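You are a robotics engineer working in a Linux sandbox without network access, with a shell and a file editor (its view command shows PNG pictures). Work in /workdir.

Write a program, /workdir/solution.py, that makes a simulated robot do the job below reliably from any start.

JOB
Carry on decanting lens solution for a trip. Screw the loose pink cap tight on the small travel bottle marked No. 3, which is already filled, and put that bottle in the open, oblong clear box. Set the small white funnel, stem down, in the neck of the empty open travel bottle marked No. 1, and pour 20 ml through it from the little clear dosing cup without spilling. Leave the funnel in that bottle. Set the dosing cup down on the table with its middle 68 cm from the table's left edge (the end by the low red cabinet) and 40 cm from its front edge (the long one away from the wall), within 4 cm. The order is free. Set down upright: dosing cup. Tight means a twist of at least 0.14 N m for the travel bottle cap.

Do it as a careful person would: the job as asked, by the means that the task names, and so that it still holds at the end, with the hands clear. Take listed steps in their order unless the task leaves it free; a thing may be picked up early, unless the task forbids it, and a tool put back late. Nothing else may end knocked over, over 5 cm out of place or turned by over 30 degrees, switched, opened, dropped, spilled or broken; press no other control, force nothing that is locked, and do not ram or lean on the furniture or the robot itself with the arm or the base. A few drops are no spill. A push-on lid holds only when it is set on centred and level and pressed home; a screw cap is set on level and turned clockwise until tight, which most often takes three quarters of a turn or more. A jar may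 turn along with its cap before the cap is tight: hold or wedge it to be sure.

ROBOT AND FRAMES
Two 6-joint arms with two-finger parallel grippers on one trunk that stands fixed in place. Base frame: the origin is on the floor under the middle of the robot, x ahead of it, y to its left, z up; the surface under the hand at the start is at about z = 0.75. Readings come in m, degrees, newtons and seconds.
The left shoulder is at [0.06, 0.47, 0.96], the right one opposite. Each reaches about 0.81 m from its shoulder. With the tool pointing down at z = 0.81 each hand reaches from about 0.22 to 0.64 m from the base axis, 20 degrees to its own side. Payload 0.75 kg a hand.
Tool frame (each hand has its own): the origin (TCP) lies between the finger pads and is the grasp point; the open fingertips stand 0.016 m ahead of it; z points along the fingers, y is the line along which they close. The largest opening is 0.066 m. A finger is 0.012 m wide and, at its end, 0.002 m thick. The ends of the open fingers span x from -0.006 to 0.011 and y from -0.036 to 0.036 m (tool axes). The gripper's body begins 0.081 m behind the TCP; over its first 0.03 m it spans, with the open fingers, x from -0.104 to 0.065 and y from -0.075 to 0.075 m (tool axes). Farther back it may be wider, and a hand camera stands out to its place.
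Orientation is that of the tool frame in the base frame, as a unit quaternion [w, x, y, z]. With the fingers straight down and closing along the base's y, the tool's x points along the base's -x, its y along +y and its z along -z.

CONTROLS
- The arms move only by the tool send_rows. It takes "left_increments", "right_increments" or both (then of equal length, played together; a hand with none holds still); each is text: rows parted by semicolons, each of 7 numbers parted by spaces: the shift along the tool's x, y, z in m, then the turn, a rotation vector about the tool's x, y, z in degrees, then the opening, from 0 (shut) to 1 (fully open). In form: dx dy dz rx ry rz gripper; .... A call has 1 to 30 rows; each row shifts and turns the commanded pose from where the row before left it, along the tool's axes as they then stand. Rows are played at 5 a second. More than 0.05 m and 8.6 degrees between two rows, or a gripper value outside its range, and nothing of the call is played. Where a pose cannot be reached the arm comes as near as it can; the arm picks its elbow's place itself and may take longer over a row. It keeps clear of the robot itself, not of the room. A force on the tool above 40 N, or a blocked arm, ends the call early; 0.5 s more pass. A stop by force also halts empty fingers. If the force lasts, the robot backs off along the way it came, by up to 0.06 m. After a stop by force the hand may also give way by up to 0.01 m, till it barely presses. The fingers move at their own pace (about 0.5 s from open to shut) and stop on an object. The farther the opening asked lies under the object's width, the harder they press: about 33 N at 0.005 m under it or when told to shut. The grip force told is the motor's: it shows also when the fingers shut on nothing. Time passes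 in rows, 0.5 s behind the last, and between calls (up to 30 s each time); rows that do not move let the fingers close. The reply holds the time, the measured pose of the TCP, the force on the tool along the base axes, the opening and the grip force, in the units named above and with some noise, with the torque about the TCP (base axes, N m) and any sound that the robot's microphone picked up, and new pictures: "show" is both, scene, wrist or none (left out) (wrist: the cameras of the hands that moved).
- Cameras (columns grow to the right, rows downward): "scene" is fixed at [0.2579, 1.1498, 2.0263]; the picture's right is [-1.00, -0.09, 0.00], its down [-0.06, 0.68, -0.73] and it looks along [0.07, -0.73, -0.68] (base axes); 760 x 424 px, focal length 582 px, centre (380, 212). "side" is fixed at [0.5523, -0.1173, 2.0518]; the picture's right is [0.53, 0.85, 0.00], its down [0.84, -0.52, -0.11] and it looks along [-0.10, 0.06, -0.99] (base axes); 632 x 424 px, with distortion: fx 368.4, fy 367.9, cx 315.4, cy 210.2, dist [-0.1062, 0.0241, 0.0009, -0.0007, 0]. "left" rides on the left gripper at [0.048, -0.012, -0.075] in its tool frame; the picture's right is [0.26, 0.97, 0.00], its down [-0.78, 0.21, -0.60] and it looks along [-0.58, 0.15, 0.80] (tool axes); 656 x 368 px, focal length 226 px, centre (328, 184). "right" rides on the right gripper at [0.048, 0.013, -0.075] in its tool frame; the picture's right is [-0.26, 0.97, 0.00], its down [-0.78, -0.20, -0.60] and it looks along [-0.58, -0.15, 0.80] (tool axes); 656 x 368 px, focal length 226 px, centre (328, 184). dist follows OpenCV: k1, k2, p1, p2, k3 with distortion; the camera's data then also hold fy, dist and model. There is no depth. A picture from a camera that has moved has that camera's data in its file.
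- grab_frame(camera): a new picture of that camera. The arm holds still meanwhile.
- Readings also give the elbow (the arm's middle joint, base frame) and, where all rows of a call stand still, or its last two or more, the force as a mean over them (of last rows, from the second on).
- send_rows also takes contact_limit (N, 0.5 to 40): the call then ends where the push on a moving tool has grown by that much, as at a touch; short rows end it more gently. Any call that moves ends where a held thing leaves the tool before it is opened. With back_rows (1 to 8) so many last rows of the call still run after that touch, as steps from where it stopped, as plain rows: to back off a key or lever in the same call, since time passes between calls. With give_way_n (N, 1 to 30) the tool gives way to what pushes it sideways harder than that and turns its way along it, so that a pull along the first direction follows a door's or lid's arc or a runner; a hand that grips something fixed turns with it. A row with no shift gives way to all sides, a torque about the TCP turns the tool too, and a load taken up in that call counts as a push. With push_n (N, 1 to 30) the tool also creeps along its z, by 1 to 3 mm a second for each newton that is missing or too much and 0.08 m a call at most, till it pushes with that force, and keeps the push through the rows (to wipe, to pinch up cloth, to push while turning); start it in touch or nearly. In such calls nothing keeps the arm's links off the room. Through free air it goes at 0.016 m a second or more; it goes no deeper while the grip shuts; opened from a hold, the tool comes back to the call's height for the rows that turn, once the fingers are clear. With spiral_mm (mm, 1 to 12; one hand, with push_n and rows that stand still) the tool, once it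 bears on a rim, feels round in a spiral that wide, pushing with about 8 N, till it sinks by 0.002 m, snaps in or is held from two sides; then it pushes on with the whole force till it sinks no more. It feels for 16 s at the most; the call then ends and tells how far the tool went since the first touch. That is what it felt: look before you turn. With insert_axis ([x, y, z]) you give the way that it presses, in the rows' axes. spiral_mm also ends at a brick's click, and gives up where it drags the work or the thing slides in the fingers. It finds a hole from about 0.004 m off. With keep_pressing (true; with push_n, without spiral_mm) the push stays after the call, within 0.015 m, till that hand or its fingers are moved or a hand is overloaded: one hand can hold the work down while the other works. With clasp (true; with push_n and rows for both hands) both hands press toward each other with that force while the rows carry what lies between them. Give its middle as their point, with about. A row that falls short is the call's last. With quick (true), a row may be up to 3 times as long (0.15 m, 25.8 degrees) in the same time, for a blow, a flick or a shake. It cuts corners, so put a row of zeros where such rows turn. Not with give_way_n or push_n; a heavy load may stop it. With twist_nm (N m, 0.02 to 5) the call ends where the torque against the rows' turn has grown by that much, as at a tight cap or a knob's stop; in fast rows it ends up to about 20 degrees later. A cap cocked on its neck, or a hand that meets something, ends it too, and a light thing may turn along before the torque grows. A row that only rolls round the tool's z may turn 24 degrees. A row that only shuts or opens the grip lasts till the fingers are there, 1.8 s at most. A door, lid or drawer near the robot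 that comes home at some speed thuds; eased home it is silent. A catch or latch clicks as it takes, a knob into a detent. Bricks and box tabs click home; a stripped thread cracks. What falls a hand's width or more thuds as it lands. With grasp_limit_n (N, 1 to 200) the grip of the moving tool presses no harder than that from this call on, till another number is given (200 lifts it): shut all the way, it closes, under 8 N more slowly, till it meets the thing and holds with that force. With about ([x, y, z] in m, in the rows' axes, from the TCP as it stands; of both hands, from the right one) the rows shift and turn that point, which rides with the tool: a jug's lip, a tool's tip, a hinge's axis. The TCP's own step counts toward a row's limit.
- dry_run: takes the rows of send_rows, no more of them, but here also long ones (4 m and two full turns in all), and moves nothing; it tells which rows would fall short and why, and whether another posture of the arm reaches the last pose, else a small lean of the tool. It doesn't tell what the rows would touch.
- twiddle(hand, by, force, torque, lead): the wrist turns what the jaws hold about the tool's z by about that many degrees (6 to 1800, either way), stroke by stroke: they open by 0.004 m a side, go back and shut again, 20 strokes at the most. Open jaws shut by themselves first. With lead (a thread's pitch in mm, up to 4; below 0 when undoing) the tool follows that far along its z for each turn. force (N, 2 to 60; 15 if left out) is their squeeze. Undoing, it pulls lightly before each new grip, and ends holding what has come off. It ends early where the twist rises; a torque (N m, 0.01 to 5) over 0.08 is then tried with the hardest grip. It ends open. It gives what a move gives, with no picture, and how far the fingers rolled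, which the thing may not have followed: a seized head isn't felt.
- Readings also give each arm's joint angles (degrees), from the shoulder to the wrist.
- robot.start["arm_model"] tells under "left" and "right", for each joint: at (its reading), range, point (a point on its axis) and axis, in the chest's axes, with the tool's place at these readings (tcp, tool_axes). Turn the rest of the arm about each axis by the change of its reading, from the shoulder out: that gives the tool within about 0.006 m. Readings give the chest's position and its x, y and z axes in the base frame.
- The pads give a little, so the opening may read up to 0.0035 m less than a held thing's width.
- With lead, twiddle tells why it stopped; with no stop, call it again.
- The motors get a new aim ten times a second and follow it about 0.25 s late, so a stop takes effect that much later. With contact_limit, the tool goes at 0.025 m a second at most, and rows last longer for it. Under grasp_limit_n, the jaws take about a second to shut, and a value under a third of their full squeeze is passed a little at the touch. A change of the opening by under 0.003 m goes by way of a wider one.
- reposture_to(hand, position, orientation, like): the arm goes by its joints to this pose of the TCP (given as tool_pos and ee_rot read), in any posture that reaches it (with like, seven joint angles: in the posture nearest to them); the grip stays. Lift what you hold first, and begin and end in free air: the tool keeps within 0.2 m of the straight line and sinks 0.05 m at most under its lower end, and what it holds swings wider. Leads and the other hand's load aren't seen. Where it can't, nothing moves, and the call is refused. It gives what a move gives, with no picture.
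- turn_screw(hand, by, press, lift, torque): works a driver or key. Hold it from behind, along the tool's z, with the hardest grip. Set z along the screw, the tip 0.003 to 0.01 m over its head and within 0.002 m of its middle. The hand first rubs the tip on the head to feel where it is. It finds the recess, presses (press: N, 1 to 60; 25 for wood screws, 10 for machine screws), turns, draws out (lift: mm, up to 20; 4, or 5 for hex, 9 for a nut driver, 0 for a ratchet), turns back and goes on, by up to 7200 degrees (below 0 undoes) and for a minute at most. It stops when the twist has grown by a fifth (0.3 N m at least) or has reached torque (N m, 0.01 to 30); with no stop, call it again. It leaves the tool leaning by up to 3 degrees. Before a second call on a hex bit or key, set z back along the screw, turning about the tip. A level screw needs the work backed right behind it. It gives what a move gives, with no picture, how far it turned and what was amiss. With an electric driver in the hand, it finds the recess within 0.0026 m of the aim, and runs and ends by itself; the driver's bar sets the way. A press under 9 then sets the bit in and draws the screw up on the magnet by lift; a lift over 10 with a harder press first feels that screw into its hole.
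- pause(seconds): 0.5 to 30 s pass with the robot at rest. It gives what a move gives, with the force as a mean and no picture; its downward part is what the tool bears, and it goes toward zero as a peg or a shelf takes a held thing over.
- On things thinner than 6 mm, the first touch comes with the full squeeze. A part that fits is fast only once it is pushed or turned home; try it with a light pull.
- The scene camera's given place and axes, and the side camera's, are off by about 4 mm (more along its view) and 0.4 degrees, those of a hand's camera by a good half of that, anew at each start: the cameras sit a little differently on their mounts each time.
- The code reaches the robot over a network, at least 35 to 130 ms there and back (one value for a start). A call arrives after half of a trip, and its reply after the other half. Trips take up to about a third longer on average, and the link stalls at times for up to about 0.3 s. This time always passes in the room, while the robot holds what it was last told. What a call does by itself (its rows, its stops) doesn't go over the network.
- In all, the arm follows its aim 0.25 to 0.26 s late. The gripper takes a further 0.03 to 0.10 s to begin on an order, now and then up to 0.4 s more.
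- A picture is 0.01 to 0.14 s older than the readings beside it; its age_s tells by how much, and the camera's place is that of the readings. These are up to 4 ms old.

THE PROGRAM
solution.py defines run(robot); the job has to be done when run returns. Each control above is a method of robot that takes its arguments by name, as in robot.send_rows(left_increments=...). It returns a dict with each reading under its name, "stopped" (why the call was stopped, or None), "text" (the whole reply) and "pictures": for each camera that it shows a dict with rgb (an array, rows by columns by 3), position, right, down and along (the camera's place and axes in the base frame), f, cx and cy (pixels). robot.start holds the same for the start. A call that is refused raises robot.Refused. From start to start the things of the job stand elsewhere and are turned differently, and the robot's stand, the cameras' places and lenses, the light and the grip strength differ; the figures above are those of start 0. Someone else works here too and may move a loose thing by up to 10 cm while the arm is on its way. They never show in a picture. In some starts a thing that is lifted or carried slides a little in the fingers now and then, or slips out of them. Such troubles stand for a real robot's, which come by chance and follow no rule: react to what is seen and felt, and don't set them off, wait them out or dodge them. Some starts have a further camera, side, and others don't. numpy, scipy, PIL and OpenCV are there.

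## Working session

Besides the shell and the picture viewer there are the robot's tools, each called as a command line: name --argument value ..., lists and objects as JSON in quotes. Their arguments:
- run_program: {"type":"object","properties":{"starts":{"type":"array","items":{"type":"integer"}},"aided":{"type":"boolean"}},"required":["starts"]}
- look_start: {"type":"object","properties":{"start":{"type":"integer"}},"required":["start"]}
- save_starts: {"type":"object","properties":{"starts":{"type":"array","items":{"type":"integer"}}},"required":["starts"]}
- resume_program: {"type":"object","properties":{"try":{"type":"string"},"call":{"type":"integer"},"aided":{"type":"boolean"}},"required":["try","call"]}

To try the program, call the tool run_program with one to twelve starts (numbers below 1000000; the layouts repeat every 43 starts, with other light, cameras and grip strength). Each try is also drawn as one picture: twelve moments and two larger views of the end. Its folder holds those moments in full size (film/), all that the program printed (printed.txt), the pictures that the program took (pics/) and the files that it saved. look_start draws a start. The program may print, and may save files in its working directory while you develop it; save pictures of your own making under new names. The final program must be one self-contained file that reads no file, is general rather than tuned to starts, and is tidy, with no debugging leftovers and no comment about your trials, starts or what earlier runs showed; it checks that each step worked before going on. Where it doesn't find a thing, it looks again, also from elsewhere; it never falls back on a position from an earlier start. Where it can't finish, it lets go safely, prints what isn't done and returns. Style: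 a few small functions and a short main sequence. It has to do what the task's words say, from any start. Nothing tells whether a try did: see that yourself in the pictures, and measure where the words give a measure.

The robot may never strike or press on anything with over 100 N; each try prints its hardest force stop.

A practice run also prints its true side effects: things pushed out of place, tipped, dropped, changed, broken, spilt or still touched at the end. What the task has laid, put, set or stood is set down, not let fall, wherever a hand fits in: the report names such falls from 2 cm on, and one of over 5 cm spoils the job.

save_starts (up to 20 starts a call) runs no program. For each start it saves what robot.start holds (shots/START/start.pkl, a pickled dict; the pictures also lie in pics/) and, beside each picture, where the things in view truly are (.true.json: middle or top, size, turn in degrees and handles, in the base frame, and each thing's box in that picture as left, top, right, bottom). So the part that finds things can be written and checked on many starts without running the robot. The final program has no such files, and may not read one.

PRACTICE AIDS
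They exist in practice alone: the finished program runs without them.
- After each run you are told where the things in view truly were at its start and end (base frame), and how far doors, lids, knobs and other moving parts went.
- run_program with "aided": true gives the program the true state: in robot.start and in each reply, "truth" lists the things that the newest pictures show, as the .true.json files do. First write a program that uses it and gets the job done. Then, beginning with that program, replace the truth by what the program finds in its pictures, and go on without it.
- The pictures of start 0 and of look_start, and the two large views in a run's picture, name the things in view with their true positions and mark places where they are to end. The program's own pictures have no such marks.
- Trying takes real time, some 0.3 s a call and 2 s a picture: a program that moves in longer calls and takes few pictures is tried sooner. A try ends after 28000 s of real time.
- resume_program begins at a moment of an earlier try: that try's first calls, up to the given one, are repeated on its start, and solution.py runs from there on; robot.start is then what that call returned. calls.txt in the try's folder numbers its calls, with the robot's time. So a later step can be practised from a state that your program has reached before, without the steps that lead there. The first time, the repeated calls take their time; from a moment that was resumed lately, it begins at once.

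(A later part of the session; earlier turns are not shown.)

```bash
cd /workdir; cat src/e_search.py src/f_handling.py; cat exp/common.py exp/hooks.py exp/devwrap.py; cat state.py tr.sh
```

```text
# ---------------------------------------------------------------- searching

def seen_load(view, tool, load):
    """The load as the hand's camera sees it: it may have slid, or swung about the finger pads."""
    thing, foot, up = load
    view = view.pinkness() if thing.shape is CAP else view
    fit = snap(view, thing.shape, tool.place(foot), tool.axes @ up, 4)
    slipped = max((locate(view, thing.shape, tool.place(about_y(swing) @ foot), tool.axes @ about_y(swing) @ up, 0.008, 6)
                   for swing in (0, -12, 12, -24, 24)), key=lambda fit: fit.score)
    trust = np.clip((fit.score - FAIR_FIT) / 0.3, 0, 1)
    if slipped.score > max(fit.score + 0.15, FAIR_FIT):
        fit, trust = slipped, 1
    return Load(thing, foot + trust * (tool.local(fit.foot) - foot), unit(up + trust * (fit.axis @ tool.axes - up)))


def feel_load(arm):
    """Make sure that the hand still has its load. The fingers' gap also tells how far the tapered cup has slid."""
    thing, foot, up = arm.load
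    gap, before = arm.read("finger_gap"), arm.gap
    if gap < 0.5 * thing.width - 0.004:
        arm.load = None
        raise Trouble(f"{thing.name} is not in the hand")
    if thing.shape is CUP:
        arm.load, arm.gap = Load(thing, foot + up * (before - gap) / CUP_TAPER, up), gap


def check_load(arm):
    """See how the load sits in the hand. Returns the view past it."""
    view, tool = arm.view(), arm.pose()
    feel_load(arm)
    if angle(arm.up, -UP) < 48:  # a flatter hand has no wood behind its load
        arm.load = seen_load(view, tool, arm.load)
    view.hide(arm.load.thing.shape, tool.place(arm.load.foot), tool.axes @ arm.load.up)
    return view


def look_at(world, arm, place, tilt=35, roll=0, far=0.0):
    """A hand's view of a place, past its upright load if it has one. None if the arm cannot get there."""
    bearings = [(leaning(lean, roll), None if lean else roll) for lean in range(tilt, 56 if tilt else 1, 10)]
    for up, roll in [(arm.load.up, arm.roll)] if arm.load else bearings:
        distance = max(far, (TABLE + SAFE + arm.hang(up) - place[2]) / -up[2])
        point = np.array([0, 0.35 * distance + 0.025 if arm.load else 0, distance])
        if world.room(arm, arm.posture(place, up, point, roll), 0.066) > 0:
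            world.use(arm).travel(place, up, point, roll)
            return check_load(arm) if arm.load else arm.view()
    return None


def fixed_views(world):
    for arm in world.arms:
        arm.park()
    return [View(world.robot.grab_frame(camera=camera)["pictures"][camera])
            for camera in ("scene", "side") if camera in world.robot.start["pictures"]]


def survey(world, turn):
    """Views of the whole work place from the fixed cameras and, in each turn differently, from the hands."""
    views = fixed_views(world)
    for arm, side in zip(world.arms, (1, -1)):
        own = [look_at(world, arm, on_table((x - 0.03 * turn, side * (y - 0.05 * turn))), 25 - 5 * turn, far=0.3)
               for x, y in ((0.45, 0.3), (0.33, 0.1), (0.55, 0.07))]
        if all(own) and not world.sightings:
            seat_camera(arm, [view.picture for view in own])
        views += filter(None, own)
    return views


def likeness(views, shape):
    """A map of how well a standing shape suits all views, each of which may be off by a little."""
    votes, weights = np.zeros((2, *GRID.shape[:2]))
    for view in views:
        inside = sample(view.free, view.project(GRID + shape[:, 1].mean() * UP)) > 0.5
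        scores, seen = np.zeros((2, *inside.shape))
        scores[inside], seen[inside] = score_spots(view, shape, GRID[inside])
        votes += cv2.dilate(scores, cv2.getStructuringElement(cv2.MORPH_ELLIPSE, (13, 13))) * seen ** 2
        weights += seen ** 3
    return cv2.GaussianBlur(votes / (weights + 0.7), (0, 0), 2)


def greyness(views, height):
    """A map of how grey the table looks at a height: -1 for bare wood."""
    pixels = [view.project(GRID + height * UP) for view in views]
    return (sum(sample(view.grey, p) for view, p in zip(views, pixels))
            / (sum(sample(view.free, p) for view, p in zip(views, pixels)) + 0.3))


def peak(scores, radius):
    """The best place on a map, which is then struck off it."""
    place = GRID.reshape(-1, 3)[scores.argmax()]
    scores[np.linalg.norm(GRID - place, axis=2) < radius] = -np.inf
    return place


def sees_box(world, arm, place):
    """Whether a hand finds the box near a place. If so, its place is renewed."""
    view = look_at(world, arm, on_table(place), 25, far=0.3)
    box, score = fit_box(view, place) if view else (None, 0)
    if score > 0.55:
        world.box = box
    return score > 0.55


def find_box(world, views):
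    grey = greyness(views, 0.03)
    scores = cv2.GaussianBlur(grey, (0, 0), 12) - 0.5 * cv2.GaussianBlur(grey, (0, 0), 30)
    for _ in range(4):
        place = peak(scores, 0.1)
        if any(sees_box(world, arm, place) for arm in world.nearest_arms(place)):
            return


def is_filled(view, thing, fit):
    """The wood shows through an empty bottle's foot, but not through a filled one's."""
    return foot_colour(view, view.grey, thing.shape, fit) > -0.4


def has_white_lid(view, thing, fit):
    return sample(view.shade, view.project([fit.foot + thing.height * fit.axis]))[0] > 125


def recognise(world, arm, place, wanted):
    """Look at a place from close by, and take note if one of the wanted things stands there."""
    view = look_at(world, arm, place + 0.025 * UP)
    twins = {world.full, world.empty} if {world.full, world.empty} <= set(wanted) else ()
    for span in (0.015, 0.035) if view else ():
        fits = [(locate(view, thing.shape, place, span=span, lean=3), thing) for thing in wanted]
        for fit, thing in sorted(fits, key=lambda pair: -pair[0].score):
            mistaken = (thing in twins and is_filled(view, thing, fit) != (thing is world.full)
                        or thing is world.cup and has_white_lid(view, thing, fit))
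            if fit.score > SURE_FIT and world.suits(view, thing, fit) and not mistaken:
                thing.stand(fit.foot)
                world.sight(arm, view, thing, fit)
                return True
    return False


def find_missing(world):
    """Search, with other views in each turn, till the box and all things are recognised."""
    for turn in range(3):
        if not world.missing() and world.box is not None:
            return
        views = survey(world, turn)
        world.bare = greyness(views, 0) < -0.3
        if world.box is None:
            find_box(world, views)
        maps = {thing: likeness(views, thing.shape) for thing in world.missing()}
        for _ in range(len(maps) + 3):
            wanted = world.missing()
            if wanted:
                scores = np.where(world.gap(GRID) > 0.015, np.max([maps[thing] for thing in wanted], axis=0), -1)
                place = peak(scores, 0.025)
                for scores_of_one in maps.values():
                    scores_of_one[np.isinf(scores)] = -1
                any(recognise(world, arm, place, wanted) for arm in world.nearest_arms(place))


def regroup(world):
    """After a mishap: get the hands clear, see what is still in its place and search for the rest."""
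    for arm in world.arms:
        arm.rise()
        if arm.load:
            with suppress(Trouble):
                feel_load(arm)
        if not arm.load:
            arm.grip(0.066)
    for thing in world.things:
        if thing.foot is not None and not any(world.sees(arm, thing, look_at(world, arm, thing.at(0.025)))
                                              for arm in world.nearest_arms(thing.foot)):
            thing.foot = None
    if world.box is not None and not any(sees_box(world, arm, world.box) for arm in world.nearest_arms(world.box)):
        world.box = None
    find_missing(world)


def measure_edge(world, arm, middle, outward):
    """Where the table ends in a direction, seen by a hand or else by a fixed camera."""
    lines = (on_table(middle) + np.multiply.outer(np.arange(-0.12, 0.12, 0.01), np.cross(outward, UP))[:, None]
             + np.multiply.outer(np.arange(-0.2, 0.2, 0.004), outward))
    for tilt, far in ((15, 0.3), (25, 0.38), (None, None)):
        for view in filter(None, [look_at(world, arm, on_table(middle), tilt, far=far)] if tilt else fixed_views(world)):
            end = wood_end(view, lines)
            if end is not None:
                return end
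    raise Trouble("cannot find the table's edges")


def take_stock(world):
    """Find everything, show each arm the things from several sides, and measure the table."""
    find_missing(world)
    world.need(*world.things)
    for arm in world.arms:
        near = sorted(world.things, key=lambda thing: apart(thing.foot, arm.shoulder))
        for middle, tilt, roll in [(near[0], 0, -90), (near[0], 0, 90), *((thing, 25, 0) for thing in near[1:4])]:
            view = look_at(world, arm, middle.at(0.025), tilt, roll)
            for thing in world.things:
                if view and apart(thing.foot, middle.foot) < 0.22 and sample(view.free, view.project([thing.foot]))[0]:
                    world.sees(arm, thing, view, span=0.025)
    for thing in world.things:
        thing.foot = on_table(thing.mark.xy)
    front = measure_edge(world, world.right, (0.18, -0.8), np.array([-1, 0, 0]))
    left = measure_edge(world, world.left, (0.5, 0.45), np.array([0, 1, 0]))
    world.corner = np.array([front[0], left[1]])
# ---------------------------------------------------------------- handling

APPROACH = 0.07  # the last stretch to a thing, along the fingers
STILL = np.zeros(6)

Grip = namedtuple("Grip", "arm up roll")


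def grips(arms, tilts):
    """Ways to hold a thing: leaning outward by one of some tilts, or straight down at any roll."""
    return [Grip(arm, leaning(tilt), roll) for tilt in tilts for arm in arms
            for roll in ((None,) if tilt else (0, -40, 40, -80, 80, -120, 120))]


def sideways_grips(arms, tilts):
    """Ways to hold a thing with the hand leaning to the left or the right."""
    return [Grip(arm, leaning(tilt), roll) for roll in (-45, 45, -80, 80, -115, 115) for tilt in tilts for arm in arms]


def held(arm):
    return Grip(arm, arm.load.up, arm.roll)


def workable(world, grip, thing, foot, *but):
    """Whether a hand has the reach and the room to take a thing from a place or to put it there."""
    arm, up, roll = grip
    stations = [(on_table(foot, SAFE + thing.waist + 0.025), 0)] + [(foot + thing.waist * UP, t * APPROACH) for t in (0, 0.5, 1)]
    return all(world.room(arm, arm.posture(place, up, back * UP, roll), thing.opening, thing, *but) > 0.005
               for place, back in stations)


def first_workable(world, choice, thing, foot, *but):
    return next((grip for grip in choice if workable(world, grip, thing, foot, *but)), None)


def free_spot(world, thing, near, usable):
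    """The nearest bare spot of the table that is usable, even if it is missed by a little."""
    bare = cv2.erode(world.bare.astype(np.uint8), np.ones((19, 19)), borderValue=0) > 0
    spots = GRID[::5, ::5][(bare & (world.gap(GRID, thing) > thing.width / 2 + 0.03))[::5, ::5]]
    for spot in sorted(spots, key=lambda spot: apart(spot, near)):
        if all(usable(spot + about_z(turn) @ [0.01, 0, 0]) for turn in (0, 90, 180, 270)):
            return spot
    raise NoRoom(f"there is no room for {thing.name}")


def pick(world, grip, thing):
    arm, up, roll = grip
    world.confirm(arm, thing, look_at(world, arm, thing.at(thing.height / 2), 25))
    arm.travel(thing.at(thing.waist), up, APPROACH * UP, roll)
    world.confirm(arm, thing, arm.view())
    arm.grip(thing.opening)
    arm.move(thing.at(thing.waist), 0.03 * UP, speed=0.06)
    arm.move(thing.at(thing.waist), 0.002 * UP, speed=0.04, within=0.0015)
    arm.load, thing.foot = Load(thing, arm.pose().local(thing.foot) * [1, 0, 1], up), None
    for force in (7, thing.force):
        arm.grip(0, force)
    arm.rise()
    check_load(arm)


def release(arm):
    """Open the fingers and draw them back the way they came."""
    arm.grip(arm.load.thing.opening)
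    arm.load = None
    arm.move(arm.pose().origin, APPROACH * UP, speed=0.06)
    arm.grip(0.066)


def set_down(world, arm, foot):
    world.use(arm).travel(foot + 0.025 * UP, arm.load.up, arm.load.foot, arm.roll)
    check_load(arm)
    for height, speed in ((0.008, 0.05), (-0.002, 0.025)):
        arm.carry(foot + height * UP, speed=speed)
    arm.load.thing.stand(foot)
    release(arm)


def put_aside(world, arm, usable=lambda spot: True):
    """Stand the load on the nearest usable spot."""
    thing = arm.load.thing
    spot = free_spot(world, thing, arm.pose().origin, lambda spot: workable(world, held(arm), thing, spot) and usable(spot))
    set_down(world, arm, spot)
    world.confirm(arm, thing, arm.view())


def shift(world, thing, usable):
    """Move a thing to the nearest usable spot, unless it stands on one."""
    world.need(thing)
    for arm in world.arms:
        if arm.load and (arm.load.thing is thing or not usable(thing.foot)):
            put_aside(world, arm, usable if arm.load.thing is thing else lambda spot: True)
    if not usable(thing.foot):
        arms = world.nearest_arms(thing.foot)
        choice = [grip for grip in grips(arms, (25, 15, 35, 0, 45)) + sideways_grips(arms, (25,))
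                  if workable(world, grip, thing, thing.foot)]
        spot = free_spot(world, thing, thing.foot, lambda spot: usable(spot) and first_workable(world, choice, thing, spot))
        grip = first_workable(world, choice, thing, spot)
        pick(world, grip, thing)
        set_down(world, grip.arm, spot)
        world.confirm(grip.arm, thing, grip.arm.view())


def take(world, thing, choice, serves=lambda grip: True):
    """Get a thing into a hand, with one of a choice of grips that serves for what comes next."""
    for arm in world.arms:
        if arm.load and arm.load.thing is not thing:
            put_aside(world, arm)
    for arm in world.arms:
        if arm.load and serves(held(arm)):
            return arm
    choice = list(filter(serves, choice))
    shift(world, thing, lambda spot: first_workable(world, choice, thing, spot))
    grip = first_workable(world, choice, thing, thing.foot)
    if not grip:
        raise NoRoom(f"there is no way to grip {thing.name}")
    pick(world, grip, thing)
    return grip.arm


def hover(world, arm, target, height):
    """Bring the load over a target, and see just where both are."""
    world.use(arm).carry(target.at(height), speed=0.12, within=0.005)
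    world.confirm(arm, target, check_load(arm))
NAMES=dict(cap=('travel bottle cap',0),b3=('travel bottle',0),b1=('travel bottle',1),funnel=('small funnel',0),cup=('dosing cup',0),box=('travel box',0))
def st(arm,tag,*names):
    ts=[truth(*NAMES[n]) for n in names]
    say(tag,arm.side[0],'tcp',mm(arm.pose().origin),'q',np.round(arm.joints()),'F',arm.read('wrist_force'),'M',arm.read('moment'),'gap',arm.read('finger_gap'),arm.read('finger_force'),[t and (t['centre'],t['yaw'],t['tilt']) for t in ts])
KEY={'the pink cap':'cap','bottle No. 3':'b3','bottle No. 1':'b1','the funnel':'funnel','the dosing cup':'cup','the capped bottle':'b3','the bottle with the funnel':'b1'}
NOTES=[]
def note(*a): NOTES.append(f"[{len(LOG)-1} t{STATE.get('t',0):.0f}] "+' '.join(str(x) for x in a)); open('dev.txt','w').write('\n'.join(NOTES)+'\n')
def true_named(name,near):
    L=[t for t in STATE.get('list',[]) if t['name']==name and 'centre' in t]
    return min(L,key=lambda t:apart(t['centre'],near)) if L else None
def true_of(thing,near): return true_named(NAMES[KEY[thing.name]][0],near)
def im(v): return np.round(mm(v)).astype(int)
_sees=World.sees
def sees(s,arm,thing,view,**k):
    old=thing.foot; STATE['scores']=[]; ok=_sees(s,arm,thing,view,**k); t=true_of(thing,thing.foot)
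    if STATE.get('step')!='take_stock': note('  sees',arm.side[0],KEY[thing.name],ok,STATE['scores'],'moved',mm(thing.foot-old),'err',t and (im(thing.foot-t['centre'])[:2],t['tilt']))
    return ok
World.sees=sees
_sees_box=sees_box
def sees_box(w,arm,place):
    ok=_sees_box(w,arm,place); t=true_named('travel box',place)
    note('  box',arm.side[0],ok,ok and t and (im(w.box[:2]-t['centre'][:2]),round((w.box[2]-t['yaw'])%180))); return ok
_is_filled=is_filled
def is_filled(view,thing,fit):
    note('  filled?',KEY[thing.name],round(float(foot_colour(view,view.grey,thing.shape,fit)),2)); return _is_filled(view,thing,fit)
def capturn(arm):
    L=[[t for t in STATE.get('list',[]) if t['name']==n and 'centre' in t and apart(t['centre'],arm.pose().origin)<0.03] for n in ('travel bottle cap','travel bottle')]
    return 'rel %.0f'%((L[0][0]['yaw']-L[1][0]['yaw'])%360) if all(L) else ''
_check_load=check_load
def check_load(arm):
    old=arm.load; STATE['scores']=[]; n=len(STATE.get('fits',[]))
    try: return _check_load(arm)
    finally:
        new=arm.load or old; t=true_of(old.thing,arm.pose().origin); del STATE.get('fits',[])[n:]
        if arm.load: keep_fit(STATE['view'],new.thing.shape,Fit(arm.load_foot(),arm.pose().axes@new.up,max(STATE['scores'],default=0)))
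        mid=new.foot+new.thing.height/2*new.up
        note('  load',arm.side[0],KEY[old.thing.name],max(STATE['scores'],default=0),'foot',mm(new.foot),'up',np.round(np.degrees(np.cross(new.up,arm.up)),1),'gap',arm.read('finger_gap'),'true tilt',t and t['tilt'],'err',t and im(arm.pose().place(mid)-t['centre']),'z',im(arm.pose().place(new.foot)[2]-TABLE),capturn(arm))
_view=Arm.view
def view_(s): STATE['view']=_view(s); return STATE['view']
Arm.view=view_
LOGAIM=[]
_nudge=Arm.nudge
def nudge(s,t):
    LOGAIM.append(s.load_foot()-STATE['goal']); _nudge(s,t)
Arm.nudge=nudge
_home=Arm.home_in
def home_in(s,foot):
    STATE['goal']=foot; n=len(LOG); _home(s,foot); note('  home',len(LOG)-n,'calls, miss',mm(s.load_foot()-foot),'aimed',mm(LOGAIM[-1]))
Arm.home_in=home_in
def traced(name,show=lambda *a,**k:''):
    f=globals()[name]
    def g(*a,**k):
        note(name,show(*a,**k))
        if show.__code__.co_argcount==0: STATE['step']=name
        try: return f(*a,**k)
        except Trouble as e:
            if not getattr(e,'told',0): e.told=1; note('TROUBLE',e)
            raise
    g.__name__=name; globals()[name]=g
for n in ('take_stock','screw_cap_on','tighten_cap','pack_bottle','free_cup','seat_funnel','pour','park_cup','regroup'): traced(n)
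traced('pick',lambda w,g,t:(KEY[t.name],g.arm.side,round(angle(g.up,-UP)),g.roll))
traced('set_down',lambda w,a,f,*r:(a.side,im(f).tolist()))
traced('find_missing',lambda w:[KEY[x.name] for x in w.missing()])
_call=Arm.call
def call(s,control,**a):
    r=_call(s,control,**a)
    if r['stopped'] or 'short' in r['text'] or 'push_n' in a or 'twist_nm' in a or 'hear' in r['text'] or 'sound' in r['text']:
        note('  call',s.side[0],[l[:110] for l in r['text'].split('\n') if 'short' in l or not l.startswith(('left','right','t:','chest'))][:3],'tcp',im(s.pose().origin),'q5',round(s.joints()[5]),'F',s.read('wrist_force'),'M',s.read('moment'),'gaps',r['left_finger_gap'],r['right_finger_gap'])
    return r
Arm.call=call

# ================= development only
import pickle, traceback, time
np.set_printoptions(precision=4, suppress=True, linewidth=170)
LOG=[]; STATE={'truth':{}, 'n':0}
class Logged:
    def __init__(s, robot):
        s._r=robot; s.start=robot.start; s.Refused=robot.Refused; s._keep('start',{},robot.start)
    def _keep(s,name,args,rep):
        d={k:v for k,v in rep.items() if k!='pictures'}; d['call']=name; d['args']=args
        d['pictures']={c:{k:(v if k!='rgb' else cv2.imencode('.png',v[...,::-1])[1]) for k,v in p.items()} for c,p in (rep.get('pictures') or {}).items()}
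        w=STATE.get('world')
        if w: d['arms']={a.side:dict(offsets=a.offsets.tolist(),camera=[a.camera.origin.tolist(),a.camera.axes.tolist()],aim=a.aim.tolist(),opening=a.opening) for a in w.arms}
        LOG.append(d)
        if 't' in rep: STATE['t']=rep['t']
        if rep.get('truth'): STATE['list']=rep['truth']
    def __getattr__(s,name):
        def f(**a):
            if STATE.get('world') and STATE.get('step')!='take_stock': LOG[-1]['world']=snapshot(STATE['world'])
            rep=getattr(s._r,name)(**a); s._keep(name,a,rep); return rep
        return f
def say(*a): print(f"[{len(LOG)-1} t{STATE.get('t',0):.0f}]",*a)
def mm(v): return np.round(np.asarray(v)*1e3,1)
def truth(name,i=0,lst=None):
    L=[t for t in (lst or STATE['list']) if t['name']==name]
    return L[i] if len(L)>i else None
def status(arm,tag=''):
    p=arm.pose()
    say(tag,arm.side[0],'tcp',mm(p.origin),'lag',np.round(arm.aim-arm.joints(),1),'q',np.round(arm.joints(),0),'F',arm.read('wrist_force'),'M',arm.read('moment'),'gap',arm.read('finger_gap'),arm.read('finger_force'),arm.readings['stopped'] or '')
_locate=locate
def keep_fit(view,shape,fit):
    px=outline(view,shape,fit.foot,fit.axis)[1]; c=px.mean(0); r=int(max(40,0.75*np.ptp(px,axis=0).max())); z=300/(2*r)
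    M=np.array([[z,0,150-z*c[0]],[0,z,150-z*c[1]]])
    im=cv2.warpAffine(view.picture['rgb'][...,::-1].copy(),M,(300,300),flags=cv2.INTER_CUBIC)
    for p in px: cv2.circle(im,tuple(np.round(M@[*p,1]).astype(int).tolist()),1,(0,255,0),-1)
    cv2.putText(im,f"c{len(LOG)-1} s{fit.score:.2f}",(3,14),0,0.5,(255,255,255),1)
    STATE.setdefault('fits',[]).append(im)
def locate(view,shape,foot,*a,**k):
    fit=_locate(view,shape,foot,*a,**k)
    STATE.setdefault('scores',[]).append(round(float(fit.score),2))
    if STATE.get('step')!='take_stock': keep_fit(view,shape,fit)
    return fit
def snapshot(w):
    marks={}
    def mk(m): return None if m is None else marks.setdefault(id(m),(len(marks),m.guess.tolist(),m.xy.tolist()))[0]
    names=('cap','full','empty','funnel','cup','capped','funnelled'); nm={id(getattr(w,n)):n for n in names}
    return dict(things=[nm[id(t)] for t in w.things],feet={n:(None if getattr(w,n).foot is None else getattr(w,n).foot.tolist(),mk(getattr(w,n).mark)) for n in names},
      box=None if w.box is None else w.box.tolist(),corner=None if w.corner is None else w.corner.tolist(),bare=None if w.bare is None else cv2.imencode('.png',w.bare.astype(np.uint8))[1].tobytes(),
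      sightings=[(s.arm.side,s.joints.tolist(),mk(s.mark),s.seen[0].tolist(),float(s.seen[1])) for s in w.sightings],marks=sorted(marks.values()),
      arms={a.side:dict(offsets=a.offsets.tolist(),camera=[a.camera.origin.tolist(),a.camera.axes.tolist()],aim=a.aim.tolist(),opening=a.opening,gap=a.gap,up=a.up.tolist(),roll=None if a.roll is None else float(a.roll),synced=a.synced,
         load=a.load and (nm[id(a.load.thing)],a.load.foot.tolist(),a.load.up.tolist())) for a in w.arms},cams=list(w.robot.start['pictures']))
def revive(robot,S):
    dummy=dict(position=[0,0,0],right=[1,0,0],down=[0,1,0],along=[0,0,1])
    robot.start=dict(robot.start,pictures={c:dummy for c in S['cams']}); w=World(robot); marks=[]
    for _,g,xy in S['marks']: marks.append(Mark(g)); marks[-1].xy=np.array(xy)
    for n,(f,m) in S['feet'].items(): t=getattr(w,n); t.foot=f and np.array(f); t.mark=None if m is None else marks[m]
    w.things=[getattr(w,n) for n in S['things']]; w.box=S['box'] and np.array(S['box']); w.corner=S['corner'] and np.array(S['corner'])
    w.bare=S['bare'] and cv2.imdecode(np.frombuffer(S['bare'],np.uint8),0)>0
    w.sightings=[Sighting(getattr(w,a),np.array(q),marks[m],(np.array(p),h)) for a,q,m,p,h in S['sightings']]
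    for a in w.arms:
        d=S['arms'][a.side]; a.offsets,a.aim,a.up=(np.array(d[k]) for k in ('offsets','aim','up')); a.camera=Pose(*map(np.array,d['camera']))
        a.gap=d.get('gap'); a.opening,a.roll,a.synced=d['opening'],d['roll'],d['synced']; a.load=d['load'] and Load(getattr(w,d['load'][0]),*map(np.array,d['load'][1:]))
    return w
def dump():
    pickle.dump(LOG,open('log.pkl','wb'))
    F=STATE.get('fits',[])
    for k in range(0,len(F),24):
        f=F[k:k+24]; f=f+[np.zeros_like(f[0])]*(-len(f)%6)
        cv2.imwrite(f'fits{k//24}.jpg',cv2.resize(np.vstack([np.hstack(f[i:i+6]) for i in range(0,len(f),6)]),None,fx=.8,fy=.8,interpolation=cv2.INTER_AREA))
_init=World.__init__
def _winit(s,robot):
    _init(s,robot); STATE['world']=s
World.__init__=_winit
def restore(robot,arms):
    pics=robot.start.setdefault('pictures',{}) or {}
    dummy=dict(position=[0,0,0],right=[1,0,0],down=[0,1,0],along=[0,0,1])
    robot.start=dict(robot.start,pictures={'left':dummy,'right':dummy,**pics})
    w=World(robot)
    for a in w.arms:
        d=arms.get(a.side,{})
        for k,v in d.items(): setattr(a,k,Pose(np.array(v[0]),np.array(v[1])) if k=='camera' else v if k=='opening' else np.array(v))
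    return w
_run=run
def run(robot):
    try: _run(Logged(robot))
    except Trouble: pass
    except Exception: print(traceback.format_exc()[-900:])
    finally: dump()
import sys,pickle,glob
d=glob.glob(f'/workdir/runs/{int(sys.argv[1]):03d}_start{sys.argv[2]}')[0]
L=pickle.load(open(d+'/log.pkl','rb')); n=int(sys.argv[3])
first=sum(1 for _ in open(d+'/calls.txt'))-(len(L)-1)
open('/workdir/exp/state.py','w').write('SNAP='+repr(L[n-first]['world'])+'\n'); print(d,first,L[n-first]['call'])
#!/bin/bash
# tr.sh run start from_call to_call
sed -e 's/array(\[ */[/g; s/\])/]/g; s/  */ /g' runs/$(printf %03d $1)_start$2/dev.txt | awk -v a=$3 -v b=$4 '{n=substr($1,2)+0} n>=a && n<=b' | cut -c1-${5:-230}
```

```bash
cd /workdir; ls runs | tail -30; ls runs/029_start8; cat t27.py; cat t28.py; ls exp; ./tr.sh 29 8 150 400 200
```

```text
019_start0
019_start1
019_start2
019_start3
020_start0
020_start1
020_start2
020_start3
021_start0
022_start0
023_start0
024_start0
025_start0
026_start3
027_start0
027_start1
027_start2
027_start3
028_start0
028_start13
028_start2
028_start23
028_start3
028_start8
029_start13
029_start16
029_start2
029_start23
029_start3
029_start8
calls.txt
dev.txt
film
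film.png
fits0.jpg
fits1.jpg
log.pkl
pics
printed.txt
solution.py
from d2 import *
def pourlog(run,s):
    L=load(run,s); on=False
    for c,r in enumerate(L):
        W=r.get('world')
        if not W or 'funnelled' not in W['things']: continue
        for side in ('left','right'):
            d=W['arms'][side]
            if d['load'] and d['load'][0]=='cup' and side+'_increments' in r['args'] and W['feet']['funnelled'][0]:
                a=Arm(None,side,dict(r,pictures=L[0]['pictures'])); a.offsets=np.array(d['offsets']); T=a.pose(); b=np.array(W['feet']['funnelled'][0])
                ax=T.axes@d['load'][2]; top=T.place(d['load'][1])+0.041*ax; dn=unit(ax*ax[2]-UP+1e-9); lip=top+0.0204*dn
                if apart(lip,b)<0.04: print(c,'t',r['t'],'tilt %.0f'%angle(ax,UP),'lip',mm(lip-b-0.108*UP),'dir',np.round(unit(ax[:2]),1),'q',np.round(a.joints()),'gap',r[side+'_finger_gap'],[l for l in r['text'].split('\n') if 'heard' in l])
if __name__=='__main__': pourlog(int(sys.argv[1]),sys.argv[2])
exec(open('tplan.py').read().split("if __name__")[0])
w=world(A[0]); w.join(w.funnel,w.empty,w.funnelled); b=w.funnelled; arm=w.right; up=leaning(55); ld=Load(w.cup,-0.025*up-0.002*UP,up)
z,t=np.mgrid[0:0.041:9j,0:6.28:36j].reshape(2,-1); r=np.interp(z,CUP[:,1],CUP[:,0])
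cup=standing(ld.foot,up).place(np.c_[r*np.cos(t),r*np.sin(t),z])
def clear(P,rad=0):
    P=P-b.at(b.height); return np.hypot((np.hypot(P[:,0],P[:,1])-0.0253).clip(0),P[:,2].clip(0))-rad
for roll in POUR_ROLLS:
    T=arm.chain(arm.posture(b.at(b.height),*tipped(ld,roll))); B=arm.balls(0.035); c=clear(T.place(B[:,:3]),B[:,3])
    tips=np.array([[x,y,0.016] for x in(-0.006,0.011) for y in (-0.02,0.02)])
    print(roll,round(angle(T.axes@up,UP)),'ball',c.argmin(),mm(c.min()),'tip',mm(clear(T.place(tips)).min()),'cup',mm(clear(T.place(cup)).min()))
arm1.py
common.py
devwrap.py
e1.py
e10.py
e11.py
e12.py
e13.py
e14.py
e2.py
e3.py
e4.py
e5.py
e6.py
e7.py
e8.py
e9.py
fit0.py
fit1.py
hooks.py
kin.py
lib0.py
score.py
state.py
[154 t379] load r b3 0.55 foot [56. 1.1 54.5] up [ 0.7 -0.4 -0.7] gap 0.0252 true tilt 2 err [6 0 4] z 110 rel 33
[158 t389] load r b3 0.46 foot [56.7 1.6 53.5] up [ 0.2 -0.6 -0.2] gap 0.0252 true tilt 1 err [ 5 -2 5] z 142 rel 34
[158 t389] box r True ([9, 0], 179)
[158 t389] set_down ('right', [544, -78, 752]
[161 t398] load r b3 0.22 foot [56.7 1.6 53.5] up [0. 0. 0.] gap 0.0252 true tilt 0 err [ 6 -1 4] z 22 rel 34
[167 t409] free_cup 
[167 t409] seat_funnel 
[167 t409] pick ('funnel', 'left', 18, None)
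[172 t419] sees l funnel True [0.88] moved [-1.7 2.2 0.8] err ([7, 2], 0)
[175 t423] sees l funnel True [0.88] moved [-0.1 -0.5 -0.1] err ([7, 1], 0)
[183 t440] load l funnel 0.82 foot [16. -0.7 52. ] up [-0.7 -0.1 0.2] gap 0.0446 true tilt 0 err [7 2 1] z 126 
[185 t447] load l funnel 0.74 foot [16.1 -0.8 51.7] up [-0.3 0.2 0.1] gap 0.0446 true tilt 0 err [6 2 1] z 124 
[185 t447] sees l b1 True [0.75] moved [-1. 2. 0.6] err ([6, 1], 0)
[187 t449] load l funnel 0.69 foot [15.8 -0.6 52.1] up [ 0.2 0.1 -0.1] gap 0.0446 true tilt 1 err [6 2 1] z 97 
[187 t449] sees l b1 True [0.65] moved [-0. 0.2 0.1] err ([6, 1], 0)
[201 t466] home 14 calls, miss [-0.7 0.8 -5.5] aimed [ 0.2 -0.9 4.8]
[202 t467] load l funnel 0.6 foot [15.3 -0.6 52.6] up [ 0. 0.4 -0. ] gap 0.0446 true tilt 2 err [7 1 0] z 73 
[208 t476] sees l b1 True [0.76] moved [ 1. -0.7 1. ] err ([7, 0], 0)
[208 t476] pour 
[208 t476] pick ('cup', 'right', 55, None)
[212 t486] sees r cup True [0.86] moved [ 0.9 1.7 -0.2] err ([8, 0], 0)
[215 t493] sees r cup True [0.58] moved [-1. -0. 0.9] err ([7, 0], 0)
[224 t511] load r cup 0 foot [20.2 0. 16. ] up [0. 0. 0.] gap 0.0338 true tilt 1 err [8 0 2] z 124 
[226 t516] load r cup 0 foot [20.2 0. 16. ] up [0. 0. 0.] gap 0.0338 true tilt 0 err [7 2 3] z 132 
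[226 t516] sees r b1 True [0.63] moved [-1. -0.2 -0.7] err ([6, 0], 0)
[267 t630] load r cup 0 foot [17.8 0. 14.3] up [0. 0. 0.] gap 0.0331 true tilt 2 err [8 3 5] z 132 
[267 t630] sees r b1 True [0.63] moved [ 0.1 -0. -0.6] err ([6, 0], 0)
[267 t630] filled? b1 1.0
[267 t630] park_cup 
[267 t630] set_down ('right', [620, -234, 750]
[270 t638] load r cup 0 foot [9.2 0. 8.3] up [0. 0. 0.] gap 0.0306 true tilt 5 err [9 0 4] z 33 
[276 t650] sees r cup True [0.47] moved [-1. -1.3 3. ] err ([4, -2], 0)
```

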